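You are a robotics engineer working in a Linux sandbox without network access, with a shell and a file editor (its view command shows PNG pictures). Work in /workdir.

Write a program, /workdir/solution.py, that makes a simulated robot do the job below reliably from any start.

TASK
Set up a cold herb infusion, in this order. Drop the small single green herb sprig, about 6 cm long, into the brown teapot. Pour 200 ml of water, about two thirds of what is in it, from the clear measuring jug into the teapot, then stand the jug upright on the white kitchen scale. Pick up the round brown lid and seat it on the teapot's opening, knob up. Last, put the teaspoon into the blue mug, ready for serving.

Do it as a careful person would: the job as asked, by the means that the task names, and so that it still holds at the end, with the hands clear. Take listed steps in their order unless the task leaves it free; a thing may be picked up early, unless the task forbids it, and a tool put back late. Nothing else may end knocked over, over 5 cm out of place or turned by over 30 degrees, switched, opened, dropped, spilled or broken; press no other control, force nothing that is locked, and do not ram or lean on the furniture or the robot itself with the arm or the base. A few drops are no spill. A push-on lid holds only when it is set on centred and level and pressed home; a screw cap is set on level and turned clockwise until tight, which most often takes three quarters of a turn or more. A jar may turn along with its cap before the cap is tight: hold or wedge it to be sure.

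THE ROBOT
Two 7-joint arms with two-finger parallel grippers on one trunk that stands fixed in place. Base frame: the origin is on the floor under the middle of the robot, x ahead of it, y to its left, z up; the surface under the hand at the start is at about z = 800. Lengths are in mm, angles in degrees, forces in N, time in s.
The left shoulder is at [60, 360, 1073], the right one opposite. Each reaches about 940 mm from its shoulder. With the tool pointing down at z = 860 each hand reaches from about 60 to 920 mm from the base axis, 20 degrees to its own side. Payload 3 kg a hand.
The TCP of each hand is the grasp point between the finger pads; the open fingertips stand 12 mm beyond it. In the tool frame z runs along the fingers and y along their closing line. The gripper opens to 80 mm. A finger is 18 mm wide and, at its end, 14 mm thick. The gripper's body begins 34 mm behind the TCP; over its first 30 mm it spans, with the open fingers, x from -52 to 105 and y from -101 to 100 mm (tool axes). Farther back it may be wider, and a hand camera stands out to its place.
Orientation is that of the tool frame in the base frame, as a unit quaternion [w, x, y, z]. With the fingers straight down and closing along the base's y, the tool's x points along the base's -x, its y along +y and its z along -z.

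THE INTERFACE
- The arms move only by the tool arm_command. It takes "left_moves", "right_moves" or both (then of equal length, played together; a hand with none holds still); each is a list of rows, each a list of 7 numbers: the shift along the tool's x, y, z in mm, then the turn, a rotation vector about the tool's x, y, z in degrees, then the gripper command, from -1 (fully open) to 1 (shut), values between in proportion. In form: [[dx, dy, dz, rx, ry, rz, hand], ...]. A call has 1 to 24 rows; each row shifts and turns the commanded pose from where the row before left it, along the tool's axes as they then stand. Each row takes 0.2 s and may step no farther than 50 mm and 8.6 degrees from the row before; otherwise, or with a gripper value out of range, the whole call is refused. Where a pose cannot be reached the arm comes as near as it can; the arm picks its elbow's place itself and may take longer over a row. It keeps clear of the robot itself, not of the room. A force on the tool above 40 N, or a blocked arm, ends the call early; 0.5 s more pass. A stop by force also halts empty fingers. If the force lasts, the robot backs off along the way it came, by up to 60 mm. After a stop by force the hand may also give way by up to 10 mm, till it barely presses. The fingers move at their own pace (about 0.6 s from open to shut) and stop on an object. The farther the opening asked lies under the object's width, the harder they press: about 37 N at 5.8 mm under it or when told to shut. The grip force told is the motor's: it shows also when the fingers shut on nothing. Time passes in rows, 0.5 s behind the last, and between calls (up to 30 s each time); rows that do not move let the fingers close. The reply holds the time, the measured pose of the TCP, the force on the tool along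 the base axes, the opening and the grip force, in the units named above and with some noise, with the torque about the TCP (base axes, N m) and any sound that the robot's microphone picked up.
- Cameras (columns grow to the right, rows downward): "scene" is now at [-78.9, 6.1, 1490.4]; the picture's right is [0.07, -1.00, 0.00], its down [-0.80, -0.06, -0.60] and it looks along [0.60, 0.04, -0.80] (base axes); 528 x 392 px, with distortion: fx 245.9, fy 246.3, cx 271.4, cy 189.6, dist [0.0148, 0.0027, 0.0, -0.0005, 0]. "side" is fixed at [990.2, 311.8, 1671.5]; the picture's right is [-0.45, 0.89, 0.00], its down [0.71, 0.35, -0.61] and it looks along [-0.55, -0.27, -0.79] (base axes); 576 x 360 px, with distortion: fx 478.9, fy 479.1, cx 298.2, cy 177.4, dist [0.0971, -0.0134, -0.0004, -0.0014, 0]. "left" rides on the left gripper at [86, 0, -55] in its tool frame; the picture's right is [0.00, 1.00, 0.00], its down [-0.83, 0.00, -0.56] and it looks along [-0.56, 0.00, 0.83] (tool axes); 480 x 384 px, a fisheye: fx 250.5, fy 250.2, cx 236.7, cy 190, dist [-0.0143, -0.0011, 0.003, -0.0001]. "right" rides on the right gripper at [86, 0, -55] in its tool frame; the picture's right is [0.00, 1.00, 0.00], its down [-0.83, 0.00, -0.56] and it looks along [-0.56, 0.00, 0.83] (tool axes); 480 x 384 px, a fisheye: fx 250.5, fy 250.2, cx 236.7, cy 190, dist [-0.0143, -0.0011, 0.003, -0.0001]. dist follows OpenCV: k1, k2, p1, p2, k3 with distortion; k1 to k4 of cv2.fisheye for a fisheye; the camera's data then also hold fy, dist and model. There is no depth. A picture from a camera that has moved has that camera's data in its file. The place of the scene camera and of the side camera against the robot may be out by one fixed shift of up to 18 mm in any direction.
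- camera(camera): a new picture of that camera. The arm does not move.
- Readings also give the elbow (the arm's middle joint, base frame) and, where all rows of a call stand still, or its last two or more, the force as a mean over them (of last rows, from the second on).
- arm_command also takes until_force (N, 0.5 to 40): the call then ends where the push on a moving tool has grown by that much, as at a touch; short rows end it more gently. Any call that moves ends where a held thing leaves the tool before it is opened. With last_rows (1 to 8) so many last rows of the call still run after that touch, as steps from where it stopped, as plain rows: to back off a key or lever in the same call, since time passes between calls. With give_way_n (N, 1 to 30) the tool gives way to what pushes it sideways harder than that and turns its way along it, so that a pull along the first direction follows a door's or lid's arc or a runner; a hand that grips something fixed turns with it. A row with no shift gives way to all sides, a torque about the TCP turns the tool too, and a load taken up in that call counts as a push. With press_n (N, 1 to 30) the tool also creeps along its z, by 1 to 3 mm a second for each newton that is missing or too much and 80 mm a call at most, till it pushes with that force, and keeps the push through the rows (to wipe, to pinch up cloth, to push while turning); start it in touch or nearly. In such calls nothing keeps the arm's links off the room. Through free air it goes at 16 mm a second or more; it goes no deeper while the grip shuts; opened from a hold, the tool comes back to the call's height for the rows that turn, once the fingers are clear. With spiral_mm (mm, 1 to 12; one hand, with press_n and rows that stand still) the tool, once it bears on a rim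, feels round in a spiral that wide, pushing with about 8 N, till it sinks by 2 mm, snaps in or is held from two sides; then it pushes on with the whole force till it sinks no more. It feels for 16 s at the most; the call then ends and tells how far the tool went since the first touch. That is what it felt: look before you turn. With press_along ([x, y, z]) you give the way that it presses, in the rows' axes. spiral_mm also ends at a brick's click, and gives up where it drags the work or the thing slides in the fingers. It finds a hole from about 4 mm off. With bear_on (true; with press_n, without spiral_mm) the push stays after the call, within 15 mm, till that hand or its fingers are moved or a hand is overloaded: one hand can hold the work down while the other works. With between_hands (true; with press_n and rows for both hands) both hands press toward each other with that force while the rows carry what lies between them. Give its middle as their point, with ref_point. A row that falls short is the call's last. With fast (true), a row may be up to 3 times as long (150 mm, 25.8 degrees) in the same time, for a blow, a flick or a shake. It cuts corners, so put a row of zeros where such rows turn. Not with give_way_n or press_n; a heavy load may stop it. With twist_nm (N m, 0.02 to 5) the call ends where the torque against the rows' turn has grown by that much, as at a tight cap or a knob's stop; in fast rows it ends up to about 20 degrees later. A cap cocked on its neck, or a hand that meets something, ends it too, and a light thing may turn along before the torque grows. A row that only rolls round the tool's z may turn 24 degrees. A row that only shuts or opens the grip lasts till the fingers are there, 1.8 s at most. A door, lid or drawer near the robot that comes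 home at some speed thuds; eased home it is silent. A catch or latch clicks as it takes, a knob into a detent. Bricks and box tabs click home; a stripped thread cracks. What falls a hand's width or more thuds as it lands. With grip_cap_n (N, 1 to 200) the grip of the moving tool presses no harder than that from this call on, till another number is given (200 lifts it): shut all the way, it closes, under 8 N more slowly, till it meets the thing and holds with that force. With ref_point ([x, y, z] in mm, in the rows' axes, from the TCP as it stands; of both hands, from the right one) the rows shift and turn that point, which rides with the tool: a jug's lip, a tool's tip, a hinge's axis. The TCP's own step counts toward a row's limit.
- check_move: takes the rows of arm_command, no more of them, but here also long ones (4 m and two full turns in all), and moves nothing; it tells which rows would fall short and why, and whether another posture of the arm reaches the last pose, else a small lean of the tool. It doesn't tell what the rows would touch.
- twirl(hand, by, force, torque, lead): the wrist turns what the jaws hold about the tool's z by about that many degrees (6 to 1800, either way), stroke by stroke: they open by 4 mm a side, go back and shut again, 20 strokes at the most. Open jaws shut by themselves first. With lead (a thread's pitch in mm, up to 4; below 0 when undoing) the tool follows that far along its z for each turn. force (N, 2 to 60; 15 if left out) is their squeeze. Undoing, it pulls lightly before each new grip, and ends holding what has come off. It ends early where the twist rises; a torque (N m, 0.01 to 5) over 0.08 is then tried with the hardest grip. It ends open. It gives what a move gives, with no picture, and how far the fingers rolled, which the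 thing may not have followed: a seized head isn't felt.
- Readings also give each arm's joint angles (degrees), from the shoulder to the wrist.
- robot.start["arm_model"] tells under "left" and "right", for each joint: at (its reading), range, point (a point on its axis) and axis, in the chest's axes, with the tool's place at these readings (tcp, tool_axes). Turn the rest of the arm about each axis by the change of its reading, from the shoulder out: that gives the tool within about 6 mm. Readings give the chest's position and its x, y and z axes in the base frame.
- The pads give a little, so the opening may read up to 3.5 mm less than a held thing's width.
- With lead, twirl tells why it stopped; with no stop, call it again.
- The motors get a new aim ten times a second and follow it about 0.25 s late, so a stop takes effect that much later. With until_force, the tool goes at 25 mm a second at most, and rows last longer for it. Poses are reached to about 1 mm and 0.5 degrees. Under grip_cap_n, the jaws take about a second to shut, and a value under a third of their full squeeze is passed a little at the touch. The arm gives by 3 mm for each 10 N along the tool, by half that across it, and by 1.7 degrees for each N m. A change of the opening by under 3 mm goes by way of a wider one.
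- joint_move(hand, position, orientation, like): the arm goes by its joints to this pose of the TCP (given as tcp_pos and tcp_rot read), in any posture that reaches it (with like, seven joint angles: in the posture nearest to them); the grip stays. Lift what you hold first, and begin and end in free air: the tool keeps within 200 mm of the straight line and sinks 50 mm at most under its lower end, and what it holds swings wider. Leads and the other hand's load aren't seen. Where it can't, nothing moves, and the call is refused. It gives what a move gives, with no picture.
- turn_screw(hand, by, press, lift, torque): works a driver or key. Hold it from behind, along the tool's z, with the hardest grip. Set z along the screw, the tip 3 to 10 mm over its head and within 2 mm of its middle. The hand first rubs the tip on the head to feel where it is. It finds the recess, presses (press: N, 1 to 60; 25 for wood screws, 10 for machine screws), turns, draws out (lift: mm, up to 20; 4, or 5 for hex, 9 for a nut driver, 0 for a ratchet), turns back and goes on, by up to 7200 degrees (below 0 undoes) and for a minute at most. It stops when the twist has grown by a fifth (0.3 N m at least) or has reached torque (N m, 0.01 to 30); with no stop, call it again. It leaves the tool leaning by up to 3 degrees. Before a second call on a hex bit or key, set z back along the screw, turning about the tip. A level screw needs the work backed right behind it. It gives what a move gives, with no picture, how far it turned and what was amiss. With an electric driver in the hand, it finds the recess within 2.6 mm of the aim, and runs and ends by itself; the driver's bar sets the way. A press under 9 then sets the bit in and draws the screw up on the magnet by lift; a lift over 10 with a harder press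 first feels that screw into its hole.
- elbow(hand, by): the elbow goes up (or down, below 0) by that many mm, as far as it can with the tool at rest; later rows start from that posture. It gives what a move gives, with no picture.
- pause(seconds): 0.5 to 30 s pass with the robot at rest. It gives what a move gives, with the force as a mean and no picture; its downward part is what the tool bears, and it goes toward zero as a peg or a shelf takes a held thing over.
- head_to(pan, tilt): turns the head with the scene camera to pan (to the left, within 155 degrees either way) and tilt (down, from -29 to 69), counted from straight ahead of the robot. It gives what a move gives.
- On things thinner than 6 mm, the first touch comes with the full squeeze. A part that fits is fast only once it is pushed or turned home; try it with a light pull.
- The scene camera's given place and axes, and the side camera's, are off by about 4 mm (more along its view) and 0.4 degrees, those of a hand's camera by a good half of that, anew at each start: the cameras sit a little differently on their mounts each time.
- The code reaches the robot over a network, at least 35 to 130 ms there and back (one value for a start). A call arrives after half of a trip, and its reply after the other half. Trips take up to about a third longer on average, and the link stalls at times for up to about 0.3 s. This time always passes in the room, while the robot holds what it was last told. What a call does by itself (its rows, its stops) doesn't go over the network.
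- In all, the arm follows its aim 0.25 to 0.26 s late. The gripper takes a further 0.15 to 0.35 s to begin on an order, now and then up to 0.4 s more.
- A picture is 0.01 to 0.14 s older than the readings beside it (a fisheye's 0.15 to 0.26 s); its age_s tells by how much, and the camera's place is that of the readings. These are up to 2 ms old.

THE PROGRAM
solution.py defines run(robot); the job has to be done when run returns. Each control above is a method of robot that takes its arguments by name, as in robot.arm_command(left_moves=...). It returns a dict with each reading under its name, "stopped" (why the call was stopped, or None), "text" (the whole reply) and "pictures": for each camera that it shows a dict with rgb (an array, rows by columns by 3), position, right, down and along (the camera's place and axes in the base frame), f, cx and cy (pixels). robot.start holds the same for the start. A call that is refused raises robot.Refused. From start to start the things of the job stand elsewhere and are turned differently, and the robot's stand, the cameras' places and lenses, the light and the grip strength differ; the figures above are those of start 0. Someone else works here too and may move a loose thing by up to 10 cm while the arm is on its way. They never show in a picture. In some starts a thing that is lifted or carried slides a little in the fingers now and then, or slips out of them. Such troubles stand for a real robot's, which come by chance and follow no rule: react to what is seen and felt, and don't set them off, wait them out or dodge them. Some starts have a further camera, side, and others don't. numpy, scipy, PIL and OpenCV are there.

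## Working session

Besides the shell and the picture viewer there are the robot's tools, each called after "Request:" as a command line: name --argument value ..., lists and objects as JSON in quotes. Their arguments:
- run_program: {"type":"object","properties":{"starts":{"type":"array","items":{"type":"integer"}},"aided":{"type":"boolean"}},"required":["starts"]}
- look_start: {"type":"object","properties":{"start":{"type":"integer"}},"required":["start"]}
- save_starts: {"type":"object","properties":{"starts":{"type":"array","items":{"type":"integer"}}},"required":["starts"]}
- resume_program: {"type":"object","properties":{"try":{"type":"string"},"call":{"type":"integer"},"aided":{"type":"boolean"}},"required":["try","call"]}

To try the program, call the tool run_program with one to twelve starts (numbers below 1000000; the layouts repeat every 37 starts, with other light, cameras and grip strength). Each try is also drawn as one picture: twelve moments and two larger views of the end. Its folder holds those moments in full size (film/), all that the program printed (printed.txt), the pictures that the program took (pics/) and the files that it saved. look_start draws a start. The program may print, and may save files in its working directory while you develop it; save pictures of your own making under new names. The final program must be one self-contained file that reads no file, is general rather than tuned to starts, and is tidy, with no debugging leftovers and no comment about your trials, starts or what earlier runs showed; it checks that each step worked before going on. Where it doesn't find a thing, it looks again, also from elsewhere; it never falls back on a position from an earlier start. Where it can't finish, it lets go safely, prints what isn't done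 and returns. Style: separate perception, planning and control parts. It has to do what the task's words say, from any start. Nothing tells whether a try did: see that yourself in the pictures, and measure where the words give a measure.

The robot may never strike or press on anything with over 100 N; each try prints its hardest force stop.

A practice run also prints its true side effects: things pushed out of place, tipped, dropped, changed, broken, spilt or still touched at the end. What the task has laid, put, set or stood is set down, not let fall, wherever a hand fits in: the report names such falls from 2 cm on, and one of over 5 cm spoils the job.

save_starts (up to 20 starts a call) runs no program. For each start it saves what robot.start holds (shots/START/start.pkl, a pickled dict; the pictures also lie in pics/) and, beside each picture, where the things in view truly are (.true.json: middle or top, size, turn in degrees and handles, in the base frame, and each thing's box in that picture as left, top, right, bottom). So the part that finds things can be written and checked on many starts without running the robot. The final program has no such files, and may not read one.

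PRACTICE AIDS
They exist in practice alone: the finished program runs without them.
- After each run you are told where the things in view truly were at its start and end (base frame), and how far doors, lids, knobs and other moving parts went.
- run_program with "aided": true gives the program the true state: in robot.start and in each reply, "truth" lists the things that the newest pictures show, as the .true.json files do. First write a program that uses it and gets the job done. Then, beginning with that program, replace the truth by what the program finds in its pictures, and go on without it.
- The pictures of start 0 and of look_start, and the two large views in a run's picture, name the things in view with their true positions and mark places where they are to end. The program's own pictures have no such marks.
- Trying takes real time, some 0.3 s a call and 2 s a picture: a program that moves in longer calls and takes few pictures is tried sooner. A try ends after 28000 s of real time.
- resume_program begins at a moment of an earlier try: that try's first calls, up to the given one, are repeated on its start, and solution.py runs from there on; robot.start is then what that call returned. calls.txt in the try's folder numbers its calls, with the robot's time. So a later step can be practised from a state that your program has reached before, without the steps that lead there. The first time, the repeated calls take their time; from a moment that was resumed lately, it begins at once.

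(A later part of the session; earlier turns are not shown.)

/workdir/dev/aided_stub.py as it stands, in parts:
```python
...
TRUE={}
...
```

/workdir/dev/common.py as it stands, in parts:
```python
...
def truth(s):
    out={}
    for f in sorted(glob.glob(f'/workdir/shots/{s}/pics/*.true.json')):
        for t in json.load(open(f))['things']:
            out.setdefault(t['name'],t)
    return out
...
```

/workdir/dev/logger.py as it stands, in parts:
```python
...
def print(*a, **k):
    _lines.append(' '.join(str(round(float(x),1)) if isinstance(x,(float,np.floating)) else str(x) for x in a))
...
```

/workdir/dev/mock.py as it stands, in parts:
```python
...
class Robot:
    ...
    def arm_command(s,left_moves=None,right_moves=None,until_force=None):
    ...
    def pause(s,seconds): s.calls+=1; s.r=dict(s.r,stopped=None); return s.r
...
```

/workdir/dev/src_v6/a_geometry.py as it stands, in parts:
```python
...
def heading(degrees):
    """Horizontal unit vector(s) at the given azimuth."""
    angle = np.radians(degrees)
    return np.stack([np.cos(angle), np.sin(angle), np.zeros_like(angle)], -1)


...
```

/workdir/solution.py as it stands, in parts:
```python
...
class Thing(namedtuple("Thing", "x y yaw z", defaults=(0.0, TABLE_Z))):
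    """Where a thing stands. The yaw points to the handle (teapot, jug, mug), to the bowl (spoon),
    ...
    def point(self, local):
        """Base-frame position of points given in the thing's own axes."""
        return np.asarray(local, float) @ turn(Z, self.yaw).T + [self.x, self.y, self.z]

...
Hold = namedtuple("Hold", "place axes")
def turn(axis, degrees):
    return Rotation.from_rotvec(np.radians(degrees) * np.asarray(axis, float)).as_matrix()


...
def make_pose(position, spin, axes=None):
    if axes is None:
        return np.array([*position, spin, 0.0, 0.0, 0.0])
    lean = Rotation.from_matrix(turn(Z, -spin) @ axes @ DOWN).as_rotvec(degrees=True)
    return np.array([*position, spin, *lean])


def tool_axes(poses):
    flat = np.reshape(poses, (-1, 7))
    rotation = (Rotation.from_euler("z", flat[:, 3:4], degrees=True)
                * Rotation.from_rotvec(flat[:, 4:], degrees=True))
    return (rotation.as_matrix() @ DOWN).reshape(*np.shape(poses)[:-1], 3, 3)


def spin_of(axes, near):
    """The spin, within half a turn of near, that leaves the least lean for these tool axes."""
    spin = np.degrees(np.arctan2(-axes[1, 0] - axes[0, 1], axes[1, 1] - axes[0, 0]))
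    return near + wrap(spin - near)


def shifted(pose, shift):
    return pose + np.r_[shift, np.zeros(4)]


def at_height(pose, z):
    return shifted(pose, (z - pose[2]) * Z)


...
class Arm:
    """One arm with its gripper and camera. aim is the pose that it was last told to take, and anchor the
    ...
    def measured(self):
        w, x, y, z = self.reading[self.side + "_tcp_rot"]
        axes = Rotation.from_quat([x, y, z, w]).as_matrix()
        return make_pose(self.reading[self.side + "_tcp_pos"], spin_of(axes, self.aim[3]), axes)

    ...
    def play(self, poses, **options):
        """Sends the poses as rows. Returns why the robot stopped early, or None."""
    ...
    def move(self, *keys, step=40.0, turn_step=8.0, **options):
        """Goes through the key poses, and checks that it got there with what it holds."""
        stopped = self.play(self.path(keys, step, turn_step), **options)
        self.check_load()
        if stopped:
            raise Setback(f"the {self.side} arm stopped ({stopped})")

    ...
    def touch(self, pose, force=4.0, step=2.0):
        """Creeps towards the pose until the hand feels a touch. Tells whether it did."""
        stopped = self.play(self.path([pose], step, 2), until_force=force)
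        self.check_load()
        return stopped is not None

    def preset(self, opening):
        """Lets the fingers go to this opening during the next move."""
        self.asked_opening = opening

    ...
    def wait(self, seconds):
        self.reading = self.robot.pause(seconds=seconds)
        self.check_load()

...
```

```bash
cd /workdir/dev && cat common.py exp.sh aided_stub.py | head -80; cat > h3.py <<'E'
import numpy as np
exec(open('src/a_geometry.py').read())
from common import truth
for n in range(37):
    t=truth(n); pot=np.array(t['teapot']['centre'][:2])
    f=lambda k,off=0,key='centre':'%4d,%4d'%tuple(np.array(t[k][key][:2])+off*heading(t[k]['yaw'])[:2]-pot)
    print('%2d pot %d,%3d | jug'%(n,*pot),f('measuring jug',-14.5),'yaw%5d'%t['measuring jug']['yaw'],'| lid',f('teapot lid'),'| sprig',f('marjoram sprig'),'| spoon',f('teaspoon'))
E
python3 h3.py
```

```text
import json, pickle, glob, os, numpy as np
def truth(s):
    out={}
    for f in sorted(glob.glob(f'/workdir/shots/{s}/pics/*.true.json')):
        for t in json.load(open(f))['things']:
            out.setdefault(t['name'],t)
    return out
def start(s):
    return pickle.load(open(f'/workdir/shots/{s}/start.pkl','rb'))
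#!/bin/bash
# exp.sh file : aided build with run() replaced by the file
cd /workdir/dev
cat src/a_geometry.py aided_stub.py src/c_planning.py src/d_control.py $1 logger.py > ../solution.py; python3 -m py_compile ../solution.py
FINAL_TILT=73.6
class Picture:
    def __init__(s,d,pose,opening): s.pose=pose
TRUE={}
def _things():
    def th(n,off=0,dy=0,key='centre'):
        x=TRUE[n];p=np.array(x[key][:2])+off*heading(x['yaw']+dy)[:2];return Thing(p[0],p[1],x['yaw']+dy)
    return dict(teapot=th('teapot',3.5),jug=th('measuring jug',-14.5),lid=th('teapot lid'),mug=th('mug',-19),scale=th('kitchen scale pan',-18,90,'top'),sprig=th('marjoram sprig'),spoon=th('teaspoon'))
def find_things(pictures,names): return {k:v for k,v in _things().items() if k in names}
def measure(name,picture,near): return _things()[name]
class Clutter:
    def __init__(s,pictures,things):
        sc=things['scale'];o=np.array([sc.x-510,sc.y-350,0,0])
        s.c=np.array([(794,210,1050,36),(833,122,1051,36),(791,215,951,38),(815,115,956,50),(856,-25,1006,65),(760,370,937,105),(760,-300,846,45),(760,-390,840,40),(580,-520,840,45),(620,-525,840,45)])+o
    def distance(s,P):
        d=np.full(P.shape[:-1],500,np.float32)
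        for x,y,top,r in s.c: d=np.minimum(d,np.hypot(np.maximum(np.hypot(P[...,0]-x,P[...,1]-y)-r,0),np.maximum(P[...,2]-top,0)))
        return d

def spoon_in_hand(picture,hold):
    t=TRUE['teaspoon']; A=turn(Z,t['yaw'])@turn(Y,t['tilt']); print('spoon tilt',t['tilt'])
    o=np.array(t['centre'])-7*A[:,2]
    return A.T@(picture.pose[:3]-o), A.T@tool_axes(picture.pose)
 0 pot 646,-50 | jug  -86, 157 yaw   87 | lid -203,  15 | sprig -240, 218 | spoon -150,-155
 1 pot 646,  0 | jug   -6, 169 yaw  180 | lid -232,  -7 | sprig -196, 165 | spoon -212,-205
 2 pot 646,  0 | jug  -12, 211 yaw  -97 | lid -219, -80 | sprig -242,  48 | spoon -210,-291
 3 pot 696,  0 | jug  -47, 211 yaw   -8 | lid -201, -33 | sprig -228, 238 | spoon  -36,-194
 4 pot 646,-50 | jug  -18, 177 yaw   67 | lid -214, -10 | sprig -195, 138 | spoon -227,-170
 5 pot 696, 50 | jug  -41, 182 yaw   98 | lid -193,   7 | sprig -229, 252 | spoon  -79,-162
 6 pot 646, 50 | jug  -86, 209 yaw  -90 | lid -236,  10 | sprig -229, 154 | spoon  -37,-173
 7 pot 696,  0 | jug  -86, 209 yaw  -90 | lid -228, -69 | sprig -236,  48 | spoon -146,-170
 8 pot 696,-50 | jug  -62, 219 yaw   -1 | lid -204,  -2 | sprig -215, 144 | spoon -177,-185
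 9 pot 596,-50 | jug -124, 229 yaw  173 | lid -183, -77 | sprig -214,  34 | spoon -103,-375
10 pot 646,  0 | jug  -16, 156 yaw -173 | lid -232,  45 | sprig -238, -92 | spoon -239,-238
11 pot 593,-42 | jug  -14, 230 yaw  170 | lid -236,  88 | sprig -186, 187 | spoon -194,-200
12 pot 696,  0 | jug -155, 210 yaw -166 | lid -211, -34 | sprig -218,  75 | spoon -198,-263
13 pot 646,  0 | jug  -86, 209 yaw  -90 | lid -232, -50 | sprig -213,  55 | spoon -184,-224
14 pot 646,  0 | jug   -7, 157 yaw  180 | lid -226, -57 | sprig -259, 104 | spoon  -81,-144
15 pot 646,-50 | jug  -33, 177 yaw  167 | lid -232, -35 | sprig -235, 122 | spoon    6,-257
16 pot 646,-50 | jug  -67, 166 yaw   80 | lid -207, -19 | sprig -196,  84 | spoon  -84,-180
17 pot 596,  0 | jug  -61, 200 yaw  -29 | lid -211, -66 | sprig -246, 164 | spoon -146,-170
18 pot 646,  0 | jug  -86, 209 yaw  -90 | lid -211,-108 | sprig -203, 138 | spoon -191,-319
19 pot 646,  0 | jug  -32, 195 yaw  -78 | lid -195,   7 | sprig -239, 137 | spoon   14,-233
20 pot 646,-50 | jug   -6, 192 yaw  168 | lid -212,   6 | sprig -213, 151 | spoon -239,-287
21 pot 555, -5 | jug -177, 231 yaw    7 | lid -181, -78 | sprig -167,  67 | spoon -168,-184
22 pot 646,  0 | jug  -48, 188 yaw  -22 | lid -211, -17 | sprig -243, 232 | spoon -220,-162
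23 pot 646,  0 | jug  -71, 202 yaw  -74 | lid -234,   9 | sprig -255, 110 | spoon -206,-318
24 pot 646,  0 | jug  -26, 178 yaw   35 | lid -208, -80 | sprig -245, 188 | spoon  -12,-211
25 pot 646,  0 | jug  -86, 209 yaw  -90 | lid -222,   7 | sprig -208, 220 | spoon  -78,-202
26 pot 646, 50 | jug  -28, 205 yaw  -15 | lid -242, -67 | sprig -245,  95 | spoon -215,-287
27 pot 696, 50 | jug  -28, 169 yaw   -9 | lid -205,  88 | sprig -260, 242 | spoon  -54,-191
28 pot 646, 50 | jug -196, 215 yaw  -87 | lid -214, -67 | sprig -190,  58 | spoon  -84,-243
29 pot 596, 50 | jug  -22, 203 yaw   17 | lid -212, -14 | sprig -241, 114 | spoon -130,-213
30 pot 646,-50 | jug  -41, 200 yaw  -68 | lid -210, 138 | sprig -230,-102 | spoon -161,-283
31 pot 696,  0 | jug  -31, 211 yaw  -95 | lid -190, -54 | sprig -203, 147 | spoon -193,-155
32 pot 696, 50 | jug  -30, 160 yaw  170 | lid -208, -68 | sprig -242,  30 | spoon  -93,-230
33 pot 596,  0 | jug  -39, 198 yaw  -87 | lid -189,  16 | sprig -255, 218 | spoon -219,-186
34 pot 696,  0 | jug  -42, 184 yaw   38 | lid -240, 167 | sprig -224, 259 | spoon -221,-283
35 pot 696,  0 | jug  -93, 209 yaw  -21 | lid -226, -46 | sprig -230, 140 | spoon  -55,-241
36 pot 596, 50 | jug  -28, 174 yaw   75 | lid -202, -17 | sprig -210, 231 | spoon -237,-244
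```

```bash
cd /workdir/dev && grep -h "grasp jug" ../runs/0{18,19,24,29}_*/out.txt /dev/null | tr '\n' ';'; for r in ../runs/024_*; do echo -n "$r $(grep 'grasp jug' $r/out.txt 2>/dev/null| head -1); "; done; cat > exp_hook.py <<'E'

def hook_hold(side, psi, r, deep, z=134.5):
    x, zt = heading(-side * psi), heading(-side * (90 + psi))
    return Hold(np.array([r, 0, z]) + deep * zt, np.column_stack([x, np.cross(zt, x), zt]))
def jug_now():
    j = TRUE['measuring jug']; return Thing(*(np.array(j['centre'][:2]) - 14.5 * heading(j['yaw'])[:2]), j['yaw'])
def show(tag, arm):
    j = TRUE['measuring jug']; r = arm.reading; m = arm.measured(); A = tool_axes(m)
    print(tag, 'w', r['left_grip_width'], r['left_grip_force'], 'tilt', j['tilt'], 'yaw', j['yaw'], j['foot_top_z'], 'c', ((np.array(j['centre']) - m[:3]) @ A).round().astype(int), 'F', np.round(r['left_wrist_force']), 'T', r['left_torque'], r.get('heard', ''))
def rolled(hold, jug, foot_up, tilt):
    A = turn(Z, jug.yaw) @ turn(Y, -tilt)
    p = jug.point(hold.place) + foot_up * Z
    return make_pose(p, spin_of(A @ hold.axes, 0), A @ hold.axes)
def run(robot):
    arm = Arm(robot, 'left'); jug = jug_now()
    for psi, r, deep in ((15, 71, 0), (25, 73, 0), (15, 73, 4)):
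        jug = jug_now()
        hold = hook_hold(-1, psi, r, deep)
        g = rolled(hold, jug, 0, 0); back = shifted(g, -45 * tool_axes(g)[:, 2])
        arm.preset(30)
        arm.move(at_height(back, 1080), back)
        stop = arm.touch(g, force=3, step=3); show('in %s' % stop, arm)
        arm.preset(0); arm.play([arm.anchor] * 3); show('shut', arm)
        arm.move(shifted(g, 40 * Z), step=6); show('up', arm)
        arm.wait(5); show('5s', arm)
        for t in (25, 45, 0):
            arm.move(rolled(hold, jug, 40, t), turn_step=3); show('roll%d' % t, arm)
        arm.touch(g, step=2.5); arm.preset(30); arm.play([arm.anchor] * 3); show('open', arm)
        arm.move(back, step=10)
E
sed -i 's/\[-600:\]/[-globals().get("TAIL",600):]/' logger.py; echo "TAIL=6000" >> exp_hook.py; ./exp.sh exp_hook.py; cp ../runs/030_start101/solution.py /workdir/dev/final_v6.py
```

```text
# grasp jug 4.3 28.9;# grasp jug 4.2 29.1;# grasp jug 4.2 29.5;# grasp jug 4.0 28.6;# grasp jug 4.1 28.8;# grasp jug 3.7 29.4;# grasp jug 3.7 28.7;# grasp jug 3.4 26.7;# grasp jug 4.0 26.4;# grasp jug 3.7 34.1;# grasp jug 4.0 33.5;# grasp jug 3.3 22.8;# grasp jug 3.5 23.1;# grasp jug 3.8 22.2;# grasp jug 3.8 30.9;# grasp jug 3.6 20.6;# grasp jug 4.2 27.8;# grasp jug 3.3 40.1;# grasp jug 3.5 37.1;# grasp jug 4.0 32.8;# grasp jug 2.7 23.3;# grasp jug 3.3 22.5;# grasp jug 3.8 28.8;# grasp jug 3.9 31.4;# grasp jug 4.0 21.0;# grasp jug 4.1 21.1;# grasp jug 3.6 29.5;# grasp jug 4.3 34.7;# grasp jug 3.4 28.9;# grasp jug 3.9 43.2;# grasp jug 4.1 32.9;# grasp jug 3.7 33.4;# grasp jug 3.9 32.5;# grasp jug 4.1 39.0;# grasp jug 3.7 44.1;# grasp jug 4.2 31.4;# grasp jug 3.7 43.3;# grasp jug 3.4 44.2;# grasp jug 2.9 43.4;# grasp jug 2.7 27.7;# grasp jug 4.3 27.3;# grasp jug 4.1 28.2;../runs/024_start10 # grasp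 jug 4.1 21.1; ../runs/024_start12 # grasp jug 3.6 29.5; ../runs/024_start14 # grasp jug 4.3 34.7; ../runs/024_start15 # grasp jug 3.4 28.9; ../runs/024_start18 # grasp jug 3.9 43.2; ../runs/024_start22 # grasp jug 4.1 32.9; ../runs/024_start23 # grasp jug 4.1 39.0; ../runs/024_start25 # grasp jug 3.7 44.1; ../runs/024_start27 ; ../runs/024_start32 # grasp jug 4.2 31.4; 
```

Request:
run_program --starts '[10,14]' --aided true

```text
start 10: the program crashed; ended at 0 s after 0 calls; force stops 0; side effects: none; picture: runs/031_start10/film.png
truly, at the start (base frame, mm): marjoram sprig middle [408.0, -92.0, 806.0], turned 32.0 degrees; teapot middle [646.0, 0.0, 859.0], turned 0.0 degrees; measuring jug middle [615.0, 155.0, 872.0], turned -173.0 degrees; kitchen scale pan top [528.0, 400.0, 818.0], turned -90.0 degrees; teapot lid middle [414.0, 45.0, 820.0], turned -55.0 degrees; teaspoon middle [407.0, -238.0, 807.0], turned 59.0 degrees; mug middle [606.0, -157.0, 847.0], turned 176.0 degrees; lemon sign middle [794.0, 260.0, 928.0], turned -84.0 degrees; bottle cap middle [707.0, 405.0, 913.0], turned 3.0 degrees; bottle cap middle [753.0, 349.0, 913.0], turned 162.0 degrees; rose jar clasp middle [754.0, 162.0, 910.0], turned to 9.0 degrees (shut 184.0, open 9.0); rose sign middle [833.0, 173.0, 929.0], turned -90.0 degrees; bottle cap middle [747.0, 391.0, 894.0], turned 108.0 degrees; dropper cap middle [705.0, 447.0, 875.0], turned -117.0 degrees; dropper cap middle [795.0, 348.0, 875.0], turned 160.0 degrees; dropper cap middle [745.0, 430.0, 875.0], turned 73.0 degrees
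truly, at the end (base frame, mm): marjoram sprig middle [408.0, -92.0, 806.0], turned 32.0 degrees; teapot middle [646.0, 0.0, 859.0], turned 0.0 degrees; measuring jug middle [615.0, 155.0, 872.0], turned -173.0 degrees; kitchen scale pan top [528.0, 400.0, 818.0], turned -90.0 degrees; teapot lid middle [414.0, 45.0, 820.0], turned -55.0 degrees; teaspoon middle [407.0, -238.0, 807.0], turned 59.0 degrees; mug middle [606.0, -157.0, 847.0], turned 176.0 degrees; lemon sign middle [794.0, 260.0, 928.0], turned -84.0 degrees; bottle cap middle [707.0, 405.0, 913.0], turned 3.0 degrees; bottle cap middle [753.0, 349.0, 913.0], turned 162.0 degrees; rose jar clasp middle [754.0, 162.0, 910.0], turned to 9.0 degrees (shut 184.0, open 9.0); rose sign middle [833.0, 173.0, 929.0], turned -90.0 degrees; bottle cap middle [747.0, 391.0, 894.0], turned 108.0 degrees; dropper cap middle [705.0, 447.0, 875.0], turned -117.0 degrees; dropper cap middle [795.0, 348.0, 875.0], turned 160.0 degrees; dropper cap middle [745.0, 430.0, 875.0], turned 73.0 degrees
truly, parts that move: rose jar clasp turns from 184 (shut) to 9 (open) degrees: 9 at the start, 9 to 9 on the way, 9 at the end
Traceback (most recent call last):
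  File "solution.py", line 1242, in <module>
    _wrap('lid_slip', lambda r, a: r.round(1))
    ~~~~~^^^^^^^^^^^^^^^^^^^^^^^^^^^^^^^^^^^^^
  File "solution.py", line 1234, in _wrap
    f = globals()[name]
        ~~~~~~~~~^^^^^^
KeyError: 'lid_slip'

start 14: the program crashed; ended at 0 s after 0 calls; force stops 0; side effects: none; picture: runs/031_start14/film.png
truly, at the start (base frame, mm): marjoram sprig middle [387.0, 104.0, 806.0], turned -89.0 degrees; teapot middle [646.0, 0.0, 859.0], turned 0.0 degrees; measuring jug middle [624.0, 157.0, 872.0], turned 180.0 degrees; kitchen scale pan top [528.0, 400.0, 818.0], turned -90.0 degrees; teapot lid middle [420.0, -57.0, 820.0], turned 64.0 degrees; teaspoon middle [565.0, -144.0, 807.0], turned -139.0 degrees; mug middle [530.0, -309.0, 847.0], turned 5.0 degrees; lemon sign middle [794.0, 260.0, 928.0], turned -84.0 degrees; rose sign middle [833.0, 172.0, 929.0], turned -90.0 degrees; rose jar clasp middle [754.0, 162.0, 910.0], turned to 9.0 degrees (shut 184.0, open 9.0); bottle cap middle [753.0, 349.0, 913.0], turned 162.0 degrees; bottle cap middle [708.0, 405.0, 913.0], turned 3.0 degrees; bottle cap middle [747.0, 391.0, 894.0], turned 108.0 degrees; dropper cap middle [795.0, 348.0, 875.0], turned 160.0 degrees; dropper cap middle [705.0, 447.0, 875.0], turned -117.0 degrees; lemon jar middle [791.0, 265.0, 876.0], turned -90.0 degrees
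truly, at the end (base frame, mm): marjoram sprig middle [387.0, 104.0, 806.0], turned -89.0 degrees; teapot middle [646.0, 0.0, 859.0], turned 0.0 degrees; measuring jug middle [624.0, 157.0, 872.0], turned 180.0 degrees; kitchen scale pan top [528.0, 400.0, 818.0], turned -90.0 degrees; teapot lid middle [420.0, -57.0, 820.0], turned 64.0 degrees; teaspoon middle [565.0, -144.0, 807.0], turned -139.0 degrees; mug middle [530.0, -309.0, 847.0], turned 5.0 degrees; lemon sign middle [794.0, 260.0, 928.0], turned -84.0 degrees; rose sign middle [833.0, 172.0, 929.0], turned -90.0 degrees; rose jar clasp middle [754.0, 162.0, 910.0], turned to 9.0 degrees (shut 184.0, open 9.0); bottle cap middle [753.0, 349.0, 913.0], turned 162.0 degrees; bottle cap middle [708.0, 405.0, 913.0], turned 3.0 degrees; bottle cap middle [747.0, 391.0, 894.0], turned 108.0 degrees; dropper cap middle [795.0, 348.0, 875.0], turned 160.0 degrees; dropper cap middle [705.0, 447.0, 875.0], turned -117.0 degrees; lemon jar middle [791.0, 265.0, 876.0], turned -90.0 degrees
truly, parts that move: rose jar clasp turns from 184 (shut) to 9 (open) degrees: 9 at the start, 9 to 9 on the way, 9 at the end
Traceback (most recent call last):
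  File "solution.py", line 1242, in <module>
    _wrap('lid_slip', lambda r, a: r.round(1))
    ~~~~~^^^^^^^^^^^^^^^^^^^^^^^^^^^^^^^^^^^^^
  File "solution.py", line 1234, in _wrap
    f = globals()[name]
        ~~~~~~~~~^^^^^^
KeyError: 'lid_slip'
```

```bash
cd /workdir/dev && sed -i 's#aided_stub.py#src/b_perception.py#' exp.sh && python3 - <<'E'
s=open('exp_hook.py').read()
s=s.replace("((15, 71, 0), (25, 73, 0), (15, 73, 4))","((15, 71, 0), (25, 73, 0), (16, 73, 4))")
s=s.replace("        arm.touch(g, step=2.5)","""        if deep:
            w = arm.opening
            arm.reading = robot.arm_command(left_moves=[[0.2, 0, 0, 0, 0, 0, 1 - (w + 9) / 40], [-0.2, 0, 0, 0, 0, 0, 1 - (w + 9) / 40]]); show('loose', arm)
            arm.reading = robot.pause(seconds=1); show('loose', arm)
            arm.play([arm.anchor] * 3); show('tight', arm)
        arm.touch(g, step=2.5)""")
open('exp_hook.py','w').write(s)
E
./exp.sh exp_hook.py; cd .. && python3 -c "import runpy; runpy.run_path('solution.py')"
```

```text
(no output)
```

Request:
run_program --starts '[10,14]' --aided true

```text
start 10: the program ran to its end; ended at 121 s after 39 calls; force stops 0; side effects: spilled 9 ml or g; something was spilt; picture: runs/032_start10/film.png
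truly, at the start (base frame, mm): marjoram sprig middle [408.0, -92.0, 806.0], turned 32.0 degrees; teapot middle [646.0, 0.0, 859.0], turned 0.0 degrees; measuring jug middle [615.0, 155.0, 872.0], turned -173.0 degrees; kitchen scale pan top [528.0, 400.0, 818.0], turned -90.0 degrees; teapot lid middle [414.0, 45.0, 820.0], turned -55.0 degrees; teaspoon middle [407.0, -238.0, 807.0], turned 59.0 degrees; mug middle [606.0, -157.0, 847.0], turned 176.0 degrees; lemon sign middle [794.0, 260.0, 928.0], turned -84.0 degrees; bottle cap middle [707.0, 405.0, 913.0], turned 3.0 degrees; bottle cap middle [753.0, 349.0, 913.0], turned 162.0 degrees; rose jar clasp middle [754.0, 162.0, 910.0], turned to 9.0 degrees (shut 184.0, open 9.0); rose sign middle [833.0, 173.0, 929.0], turned -90.0 degrees; bottle cap middle [747.0, 391.0, 894.0], turned 108.0 degrees; dropper cap middle [705.0, 447.0, 875.0], turned -117.0 degrees; dropper cap middle [795.0, 348.0, 875.0], turned 160.0 degrees; dropper cap middle [745.0, 430.0, 875.0], turned 73.0 degrees
truly, at the end (base frame, mm): marjoram sprig middle [408.0, -92.0, 806.0], turned 32.0 degrees; teapot middle [646.0, 0.0, 859.0], turned 0.0 degrees; measuring jug middle [603.0, 163.0, 872.0], turned 169.0 degrees; kitchen scale pan top [528.0, 400.0, 818.0], turned -90.0 degrees; teapot lid middle [414.0, 45.0, 820.0], turned -55.0 degrees; teaspoon middle [407.0, -238.0, 807.0], turned 59.0 degrees; mug middle [606.0, -157.0, 847.0], turned 176.0 degrees; rose jar clasp middle [754.0, 162.0, 910.0], turned to 8.9 degrees (shut 184.0, open 9.0); kitchen scale tare button middle [424.0, 345.0, 819.0], slid to -0.0 (shut 0.0, open 2.0); kitchen scale middle [510.0, 400.0, 809.0], turned -90.0 degrees; bottle drawer middle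 [601.0, 160.0, 678.0], slid to 0.0 (shut 0.0, open 310.0); lemon sign middle [794.0, 260.0, 928.0], turned -84.0 degrees; bottle cap middle [753.0, 349.0, 913.0], turned 162.0 degrees; lemon jar middle [791.0, 265.0, 876.0], turned -90.0 degrees; bottle cap middle [707.0, 405.0, 913.0], turned 3.0 degrees; oil bottle middle [753.0, 349.0, 863.0], turned 162.0 degrees
truly, parts that move: rose jar clasp turns from 184 (shut) to 9 (open) degrees: 9 at the start, 8.9 to 9 on the way, 8.9 at the end; kitchen scale tare button slides from 0 (shut) to 2 (open) mm: -0 at the start, -0 to -0 on the way, -0 at the end; bottle drawer slides from 0 (shut) to 310 (open) mm: 0 at the start, 0 to 0 on the way, 0 at the end
.] T [-0.05, 0.31, 0.01]  | roll25 w 10.5 21.4 tilt 26 yaw -173.0 [791.0, 997.0] c [-55  62  14] F [ 0.  0. -5.] T [0.0, 0.11, 0.01]  | roll45 w 12.7 21.4 tilt 34 yaw -173.0 [784.0, 1006.0] c [-65  50  15] F [ 2. -0.  7.] T [0.03, -0.58, -0.04]  | roll0 w 10.0 21.3 tilt 2 yaw -175.0 [839.0, 989.0] c [-53  60  19] F [-0.  0. -4.] T [0.0, 0.32, 0.01]  | open w 30.3 0.1 tilt 0 yaw -175.0 [800.0, 945.0] c [-53  62  20] F [ 0. -1. -0.] T [0.0, -0.02, 0.01]  | in False w 30.3 0.1 tilt 0 yaw -175.0 [800.0, 945.0] c [-53  61  25] F [ 0. -0.  1.] T [0.01, 0.02, -0.04]  | shut w 11.3 21.7 tilt 0 yaw -175.0 [800.0, 945.0] c [-53  61  24] F [0. 0. 0.] T [0.01, -0.17, 0.02]  | up w 11.2 21.4 tilt 3 yaw -175.0 [835.0, 987.0] c [-51  63  24] F [ 0.  1. -4.] T [-0.03, 0.28, 0.01]  | 5s w 10.7 20.5 tilt 3 yaw -175.0 [834.0, 987.0] c [-50  63  24] F [ 0. -0. -5.] T [0.0, 0.26, -0.02]  | roll25 w 10.7 21.0 tilt 28 yaw -176.0 [788.0, 998.0] c [-50  64  24] F [-0. -0. -4.] T [0.05, 0.14, -0.01]  | roll45 w 13.0 21.0 tilt 36 yaw -175.0 [785.0, 1006.0] c [-60  53  25] F [ 4. -1.  6.]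 T [-0.07, -0.79, -0.01]  | roll0 w 10.4 20.5 tilt 4 yaw -176.0 [830.0, 987.0] c [-49  61  28] F [ 1. -1. -5.] T [0.01, 0.29, -0.01]  | open w 29.4 0.1 tilt 0 yaw -177.0 [800.0, 945.0] c [-50  64  29] F [-1. -0. -1.] T [-0.02, 0.03, 0.0]  | in False w 29.4 0.2 tilt 0 yaw -177.0 [800.0, 945.0] c [-57  64  13] F [-0.  0. -0.] T [-0.02, -0.02, -0.02]  | shut w 10.4 20.6 tilt 1 yaw -177.0 [800.0, 947.0] c [-56  62  12] F [-1. -1. -0.] T [-0.02, 0.05, 0.04]  | up w 10.4 21.1 tilt 1 yaw -177.0 [837.0, 987.0] c [-55  62  12] F [ 0. -0. -5.] T [-0.01, 0.31, -0.02]  | 5s w 10.9 21.1 tilt 1 yaw -177.0 [837.0, 986.0] c [-55  62  12] F [ 1.  1. -4.] T [-0.05, 0.3, -0.02]  | roll25 w 10.9 21.1 tilt 26 yaw -177.0 [789.0, 997.0] c [-55  63  11] F [ 1. -1. -5.] T [-0.06, 0.1, 0.03]  | roll45 w 13.8 21.1 tilt 32 yaw -176.0 [787.0, 1002.0] c [-66  48  14] F [ 2. -1.  4.] T [0.02, -0.63, -0.02]  | roll0 w 10.4 20.6 tilt 4 yaw -178.0 [836.0, 989.0] c [-53  60  17] F [-1. -1. -4.] T [-0.02, 0.31, -0.02]  | loose w 19.2 0.1 tilt 26 yaw 178.0 [785.0, 1000.0] c [-29  82  11] F [-0.  1. -1.] T [-0.02, 0.02, 0.0]  | loose w 19.2 0.1 tilt 26 yaw 178.0 [785.0, 999.0] c [-29  82  11] F [-1. -0.  0.] T [-0.03, 0.0, 0.01]  | tight w 12.3 20.9 tilt 16 yaw 178.0 [803.0, 992.0] c [-46  74  11] F [ 0. -0.  1.] T [0.0, 0.2, -0.01]  | open w 30.1 0.4 tilt 8 yaw 179.0 [795.0, 965.0] c [-46  76  10] F [-1. -1. -1.] T [0.02, 0.06, -0.01]

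start 14: the program ran to its end; ended at 122 s after 39 calls; force stops 0; side effects: none; picture: runs/032_start14/film.png
truly, at the start (base frame, mm): marjoram sprig middle [387.0, 104.0, 806.0], turned -89.0 degrees; teapot middle [646.0, 0.0, 859.0], turned 0.0 degrees; measuring jug middle [624.0, 157.0, 872.0], turned 180.0 degrees; kitchen scale pan top [528.0, 400.0, 818.0], turned -90.0 degrees; teapot lid middle [420.0, -57.0, 820.0], turned 64.0 degrees; teaspoon middle [565.0, -144.0, 807.0], turned -139.0 degrees; mug middle [530.0, -309.0, 847.0], turned 5.0 degrees; lemon sign middle [794.0, 260.0, 928.0], turned -84.0 degrees; rose sign middle [833.0, 172.0, 929.0], turned -90.0 degrees; rose jar clasp middle [754.0, 162.0, 910.0], turned to 9.0 degrees (shut 184.0, open 9.0); bottle cap middle [753.0, 349.0, 913.0], turned 162.0 degrees; bottle cap middle [708.0, 405.0, 913.0], turned 3.0 degrees; bottle cap middle [747.0, 391.0, 894.0], turned 108.0 degrees; dropper cap middle [795.0, 348.0, 875.0], turned 160.0 degrees; dropper cap middle [705.0, 447.0, 875.0], turned -117.0 degrees; lemon jar middle [791.0, 265.0, 876.0], turned -90.0 degrees
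truly, at the end (base frame, mm): marjoram sprig middle [387.0, 104.0, 806.0], turned -89.0 degrees; teapot middle [646.0, 0.0, 859.0], turned 0.0 degrees; measuring jug middle [610.0, 171.0, 872.0], turned 162.0 degrees; kitchen scale pan top [528.0, 400.0, 818.0], turned -90.0 degrees; teapot lid middle [420.0, -57.0, 820.0], turned 64.0 degrees; teaspoon middle [565.0, -144.0, 807.0], turned -139.0 degrees; mug middle [530.0, -309.0, 847.0], turned 5.0 degrees; rose jar clasp middle [754.0, 162.0, 910.0], turned to 9.0 degrees (shut 184.0, open 9.0); kitchen scale tare button middle [424.0, 345.0, 819.0], slid to -0.0 (shut 0.0, open 2.0); kitchen scale middle [510.0, 400.0, 809.0], turned -90.0 degrees; lemon sign middle [794.0, 260.0, 928.0], turned -84.0 degrees; bottle cap middle [753.0, 349.0, 913.0], turned 162.0 degrees; lemon jar middle [791.0, 265.0, 876.0], turned -90.0 degrees; bottle cap middle [708.0, 405.0, 913.0], turned 3.0 degrees; bottle drawer middle [602.0, 160.0, 678.0], slid to 0.0 (shut 0.0, open 310.0); oil bottle middle [753.0, 349.0, 863.0], turned 162.0 degrees
truly, parts that move: rose jar clasp turns from 184 (shut) to 9 (open) degrees: 9 at the start, 9 to 9 on the way, 9 at the end; kitchen scale tare button slides from 0 (shut) to 2 (open) mm: -0 at the start, -0 to -0 on the way, -0 at the end; bottle drawer slides from 0 (shut) to 310 (open) mm: 0 at the start, 0 to 0 on the way, 0 at the end
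 16] F [ 0. -0. -5.] T [0.02, 0.33, 0.02]  | roll25 w 10.1 34.7 tilt 24 yaw 179.0 [794.0, 997.0] c [-56  60  16] F [ 0. -0. -5.] T [0.01, 0.14, -0.01]  | roll45 w 10.4 35.0 tilt 39 yaw -180.0 [782.0, 1009.0] c [-60  56  13] F [ 4. -1.  7.] T [-0.03, -0.75, -0.03]  | roll0 w 10.0 35.2 tilt 1 yaw 179.0 [838.0, 985.0] c [-55  59  17] F [ 0. -0. -5.] T [0.03, 0.31, 0.01]  | open w 30.0 0.1 tilt 0 yaw 179.0 [800.0, 945.0] c [-55  61  18] F [-0.  0.  0.] T [-0.01, 0.01, 0.01]  | in False w 30.0 0.0 tilt 0 yaw 179.0 [800.0, 945.0] c [-54  62  25] F [-0.  0. -1.] T [0.01, 0.01, 0.0]  | shut w 11.3 34.9 tilt 0 yaw 179.0 [800.0, 946.0] c [-53  62  25] F [ 1. -1.  1.] T [-0.02, -0.36, -0.03]  | up w 10.9 35.0 tilt 3 yaw 179.0 [832.0, 987.0] c [-51  64  24] F [-0.  0. -4.] T [-0.01, 0.3, -0.01]  | 5s w 10.9 34.8 tilt 4 yaw 179.0 [832.0, 987.0] c [-50  64  23] F [ 0.  0. -5.] T [0.02, 0.28, 0.0]  | roll25 w 10.4 35.3 tilt 27 yaw -180.0 [789.0, 997.0] c [-52  63  22] F [ 0.  0. -4.] T [-0.03, 0.12, 0.0]  | roll45 w 11.6 34.7 tilt 38 yaw -179.0 [784.0, 1008.0] c [-58  55  24] F [ 4. -1.  9.] T [0.0, -0.82, -0.03]  | roll0 w 10.3 34.9 tilt 2 yaw 180.0 [833.0, 985.0] c [-51  61  25] F [-0.  1. -4.] T [0.04, 0.28, 0.04]  | open w 30.2 0.1 tilt 0 yaw 177.0 [800.0, 945.0] c [-51  63  25] F [ 0.  0. -0.] T [0.01, 0.03, 0.01]  | in False w 30.2 0.0 tilt 0 yaw 177.0 [800.0, 945.0] c [-57  62  13] F [0. 0. 0.] T [0.01, 0.03, 0.02]  | shut w 10.5 34.8 tilt 0 yaw 177.0 [800.0, 946.0] c [-55  61  13] F [-1.  1.  0.] T [0.02, -0.09, 0.02]  | up w 10.5 34.5 tilt 2 yaw 177.0 [836.0, 987.0] c [-55  62  14] F [-0.  1. -4.] T [-0.01, 0.29, -0.01]  | 5s w 10.5 35.7 tilt 2 yaw 177.0 [836.0, 987.0] c [-55  62  14] F [ 0.  0. -4.] T [0.04, 0.33, -0.04]  | roll25 w 10.5 35.2 tilt 26 yaw 178.0 [791.0, 998.0]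 c [-55  62  13] F [-0.  0. -5.] T [-0.02, 0.14, 0.05]  | roll45 w 11.6 35.4 tilt 38 yaw 178.0 [785.0, 1007.0] c [-61  55  14] F [ 4. -0.  7.] T [-0.08, -0.85, -0.02]  | roll0 w 10.1 34.7 tilt 2 yaw 175.0 [836.0, 988.0] c [-54  59  19] F [-0.  0. -4.] T [0.04, 0.28, 0.08]  | loose w 19.2 0.7 tilt 23 yaw 175.0 [788.0, 994.0] c [-34  80   9] F [ 0. -0. -0.] T [0.02, 0.02, -0.01]  | loose w 19.2 0.4 tilt 23 yaw 175.0 [788.0, 994.0] c [-34  80   9] F [-1. -0. -0.] T [0.01, 0.05, -0.01]  | tight w 12.2 35.3 tilt 15 yaw 176.0 [803.0, 991.0] c [-48  73  12] F [0. 1. 0.] T [-0.03, 0.23, -0.03]  | open w 30.0 0.1 tilt 9 yaw 176.0 [794.0, 969.0] c [-45  77  10] F [-1.  0. -0.] T [-0.03, 0.03, -0.02]
```

```bash
cd /workdir/dev && python3 - <<'E'
s=open('exp_hook.py').read()
s=s[:s.index("def run(robot):")]+'''
def run(robot):
    arm = Arm(robot, 'left'); jug = jug_now()
    for psi, r, deep, rows in ((15, 71, 3, 1), (15, 71, 3, 1), (15, 71, 3, 2)):
        jug = jug_now()
        hold = hook_hold(-1, psi, r, deep)
        g = rolled(hold, jug, 0, 0); back = shifted(g, -45 * tool_axes(g)[:, 2])
        arm.preset(30)
        if arm.aim[2] > 1000: arm.move(at_height(back, 1080))
        arm.move(back)
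        stop = arm.touch(g, force=3, step=3)
        arm.preset(0); arm.play([arm.anchor] * 3); show('shut %s' % stop, arm)
        arm.move(shifted(g, 110 * Z), step=12); show('up', arm)
        w = arm.opening
        arm.reading = robot.arm_command(left_moves=[[0.3, 0, 0, 0, 0, 0, 1 - (w + 9) / 40]] * rows + [[-0.3, 0, 0, 0, 0, 0, 1]] * rows); show('loose', arm)
        arm.play([arm.anchor] * 3); show('tight', arm)
        arm.move(shifted(g, 40 * Z), step=12)
        arm.touch(g, step=2.5); arm.preset(30); arm.play([arm.anchor] * 3); show('open', arm)
        arm.move(back, step=10)
TAIL=6000
'''
open('exp_hook.py','w').write(s)
E
./exp.sh exp_hook.py; cd .. && python3 -c "import runpy; runpy.run_path('solution.py')"
```

```text
(no output)
```

Request:
run_program --starts '[10,14]' --aided true

```text
start 10: the program crashed; ended at 22 s after 11 calls; force stops 0; side effects: measuring jug tipped; spilled 23 ml or g; measuring jug is still touched; something was spilt; picture: runs/033_start10/film.png
truly, at the start (base frame, mm): marjoram sprig middle [408.0, -92.0, 806.0], turned 32.0 degrees; teapot middle [646.0, 0.0, 859.0], turned 0.0 degrees; measuring jug middle [615.0, 155.0, 872.0], turned -173.0 degrees; kitchen scale pan top [528.0, 400.0, 818.0], turned -90.0 degrees; teapot lid middle [414.0, 45.0, 820.0], turned -55.0 degrees; teaspoon middle [407.0, -238.0, 807.0], turned 59.0 degrees; mug middle [606.0, -157.0, 847.0], turned 176.0 degrees; lemon sign middle [794.0, 260.0, 928.0], turned -84.0 degrees; bottle cap middle [707.0, 405.0, 913.0], turned 3.0 degrees; bottle cap middle [753.0, 349.0, 913.0], turned 162.0 degrees; rose jar clasp middle [754.0, 162.0, 910.0], turned to 9.0 degrees (shut 184.0, open 9.0); rose sign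 middle [833.0, 173.0, 929.0], turned -90.0 degrees; bottle cap middle [747.0, 391.0, 894.0], turned 108.0 degrees; dropper cap middle [705.0, 447.0, 875.0], turned -117.0 degrees; dropper cap middle [795.0, 348.0, 875.0], turned 160.0 degrees; dropper cap middle [745.0, 430.0, 875.0], turned 73.0 degrees
truly, at the end (base frame, mm): marjoram sprig middle [408.0, -92.0, 806.0], turned 32.0 degrees; teapot middle [646.0, 0.0, 859.0], turned 0.0 degrees; measuring jug middle [568.0, 135.0, 893.0], turned 162.0 degrees; kitchen scale pan top [528.0, 400.0, 818.0], turned -90.0 degrees; teapot lid middle [414.0, 45.0, 820.0], turned -55.0 degrees; teaspoon middle [407.0, -238.0, 807.0], turned 59.0 degrees; mug middle [606.0, -157.0, 847.0], turned 176.0 degrees; rose jar clasp middle [754.0, 162.0, 910.0], turned to 8.9 degrees (shut 184.0, open 9.0); lemon sign middle [794.0, 260.0, 928.0], turned -84.0 degrees; rose sign middle [833.0, 173.0, 929.0], turned -90.0 degrees; rose jar middle [815.0, 165.0, 878.0], turned -90.0 degrees; lemon jar middle [791.0, 265.0, 876.0], turned -90.0 degrees; bottle cap middle [753.0, 349.0, 913.0], turned 162.0 degrees; kitchen scale tare button middle [424.0, 345.0, 819.0], slid to -0.0 (shut 0.0, open 2.0); bottle cap middle [707.0, 405.0, 913.0], turned 3.0 degrees; oil bottle middle [753.0, 349.0, 863.0], turned 162.0 degrees
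truly, parts that move: rose jar clasp turns from 184 (shut) to 9 (open) degrees: 9 at the start, 8.9 to 9 on the way, 8.9 at the end; kitchen scale tare button slides from 0 (shut) to 2 (open) mm: -0 at the start, -0 to -0 on the way, -0 at the end; bottle drawer slides from 0 (shut) to 310 (open) mm: 0 at the start, 0 to 0 on the way, 0 at the end
shut False w 10.5 21.5 tilt 1 yaw -173.0 [800.0, 947.0] c [-56  62  13] F [-1. -0.  0.] T [-0.06, -0.02, 0.01]  | up w 10.5 21.2 tilt 1 yaw -173.0 [908.0, 1057.0] c [-55  62  13] F [ 0. -0. -4.] T [-0.04, 0.31, -0.01]  | loose w 10.2 21.0 tilt 53 yaw 163.0 [828.0, 1078.0] c [-2 91 13] F [-0.  0. -1.] T [0.05, 0.01, 0.01]  | tight w 10.1 21.1 tilt 53 yaw 163.0 [828.0, 1078.0] c [-2 91 13] F [ 0. -0. -0.] T [0.07, 0.01, 0.01] 
Traceback (most recent call last):
  File "solution.py", line 1732, in run
    try: _run(spy)
         ~~~~^^^^^
  File "solution.py", line 1690, in run
    arm.move(shifted(g, 40 * Z), step=12)
    ~~~~~~~~^^^^^^^^^^^^^^^^^^^^^^^^^^^^^
  File "solution.py", line 1204, in move
    raise Setback(f"the {self.side} arm stopped ({stopped})")
<run_path>.Setback: the left arm stopped (it falls short of its pose)

start 14: the program ran to its end; ended at 68 s after 31 calls; force stops 0; side effects: measuring jug tipped; spilled 299 ml or g; jar mint was pushed out of place; jar lavender was pushed out of place; basket was pushed out of place; sign lemon is still touched; picture: runs/033_start14/film.png
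truly, at the start (base frame, mm): marjoram sprig middle [387.0, 104.0, 806.0], turned -89.0 degrees; teapot middle [646.0, 0.0, 859.0], turned 0.0 degrees; measuring jug middle [624.0, 157.0, 872.0], turned 180.0 degrees; kitchen scale pan top [528.0, 400.0, 818.0], turned -90.0 degrees; teapot lid middle [420.0, -57.0, 820.0], turned 64.0 degrees; teaspoon middle [565.0, -144.0, 807.0], turned -139.0 degrees; mug middle [530.0, -309.0, 847.0], turned 5.0 degrees; lemon sign middle [794.0, 260.0, 928.0], turned -84.0 degrees; rose sign middle [833.0, 172.0, 929.0], turned -90.0 degrees; rose jar clasp middle [754.0, 162.0, 910.0], turned to 9.0 degrees (shut 184.0, open 9.0); bottle cap middle [753.0, 349.0, 913.0], turned 162.0 degrees; bottle cap middle [708.0, 405.0, 913.0], turned 3.0 degrees; bottle cap middle [747.0, 391.0, 894.0], turned 108.0 degrees; dropper cap middle [795.0, 348.0, 875.0], turned 160.0 degrees; dropper cap middle [705.0, 447.0, 875.0], turned -117.0 degrees; lemon jar middle [791.0, 265.0, 876.0], turned -90.0 degrees
truly, at the end (base frame, mm): marjoram sprig middle [387.0, 104.0, 806.0], turned -89.0 degrees; teapot middle [646.0, 0.0, 859.0], turned 0.0 degrees; measuring jug middle [531.0, 184.0, 848.0], turned 97.0 degrees; kitchen scale pan top [528.0, 400.0, 818.0], turned -90.0 degrees; teapot lid middle [420.0, -57.0, 820.0], turned 64.0 degrees; teaspoon middle [565.0, -144.0, 807.0], turned -139.0 degrees; mug middle [530.0, -309.0, 847.0], turned 5.0 degrees; kitchen scale middle [510.0, 400.0, 809.0], turned -90.0 degrees; rose jar clasp middle [754.0, 156.0, 910.0], turned to 8.5 degrees (shut 184.0, open 9.0); kitchen scale tare button middle [424.0, 345.0, 819.0], slid to -0.0 (shut 0.0, open 2.0); lemon sign middle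 [806.0, 245.0, 928.0], turned -112.0 degrees; lemon jar middle [804.0, 250.0, 876.0], turned -116.0 degrees; rose jar middle [815.0, 160.0, 878.0], turned -89.0 degrees; rose sign middle [833.0, 168.0, 929.0], turned -89.0 degrees; bottle drawer middle [602.0, 160.0, 678.0], slid to 0.0 (shut 0.0, open 310.0); dropper cap middle [889.0, 334.0, 875.0], turned -92.0 degrees
truly, parts that move: rose jar clasp turns from 184 (shut) to 9 (open) degrees: 9 at the start, 8.5 to 9 on the way, 8.5 at the end; kitchen scale tare button slides from 0 (shut) to 2 (open) mm: -0 at the start, -0 to -0 on the way, -0 at the end; bottle drawer slides from 0 (shut) to 310 (open) mm: 0 at the start, 0 to 0 on the way, 0 at the end
shut False w 10.2 35.3 tilt 0 yaw 180.0 [801.0, 946.0] c [-55  61  11] F [ 0. -0. -1.] T [0.02, 0.31, 0.04]  | up w 11.1 35.0 tilt 4 yaw 179.0 [902.0, 1059.0] c [-54  65  11] F [ 0.  0. -4.] T [-0.01, 0.27, 0.0]  | loose w 11.0 34.6 tilt 59 yaw 144.0 [829.0, 1078.0] c [ 9 92 13] F [ 1. -1. -0.] T [0.0, -0.04, -0.03]  | tight w 11.0 35.1 tilt 59 yaw 144.0 [829.0, 1077.0] c [ 8 92 13] F [-0.  0. -0.] T [0.01, -0.05, -0.01]  | open w 30.1 0.2 tilt 66 yaw 143.0 [764.0, 1009.0] c [-1 94 12] F [0. 0. 1.] T [0.1, 0.0, -0.03]  | shut False w 0.0 27.3 tilt 85 yaw 109.0 [756.0, 978.0] c [-61  67  28] F [0. 0. 0.] T [0.0, -0.03, 0.0]  | up w 0.0 27.2 tilt 86 yaw 107.0 [756.0, 976.0] c [-55 178  23] F [ 0. -0.  0.] T [0.01, 0.0, 0.0]  | loose w 0.0 27.1 tilt 86 yaw 107.0 [756.0, 976.0] c [-56 178  24] F [ 0. -0.  0.] T [-0.02, 0.0, 0.01]  | tight w 0.0 27.3 tilt 86 yaw 107.0 [756.0, 976.0] c [-56 178  24] F [-0.  0. -0.] T [0.0, 0.01, 0.01]  | open w 29.8 0.0 tilt 86 yaw 98.0 [764.0, 959.0] c [-75  73  42] F [1. 1. 2.] T [0.04, -0.02, 0.02]  | shut True w 0.0 27.2 tilt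 86 yaw 97.0 [751.0, 946.0] c [-57  86  32] F [-1.  0.  1.] T [0.0, -0.01, -0.02]  | up w 0.0 27.3 tilt 86 yaw 97.0 [751.0, 946.0] c [-57 196  29] F [0. 0. 0.] T [-0.01, -0.03, -0.01]  | loose w 0.0 27.1 tilt 86 yaw 97.0 [751.0, 946.0] c [-58 196  29] F [0. 1. 1.] T [0.0, 0.04, -0.04]  | tight w 0.0 27.0 tilt 86 yaw 97.0 [751.0, 946.0] c [-58 196  29] F [-1.  1.  0.] T [0.01, 0.03, 0.01]  | open w 30.1 0.2 tilt 87 yaw 98.0 [752.0, 946.0] c [-58  85  31] F [0. 0. 2.] T [0.08, -0.09, 0.04]
```

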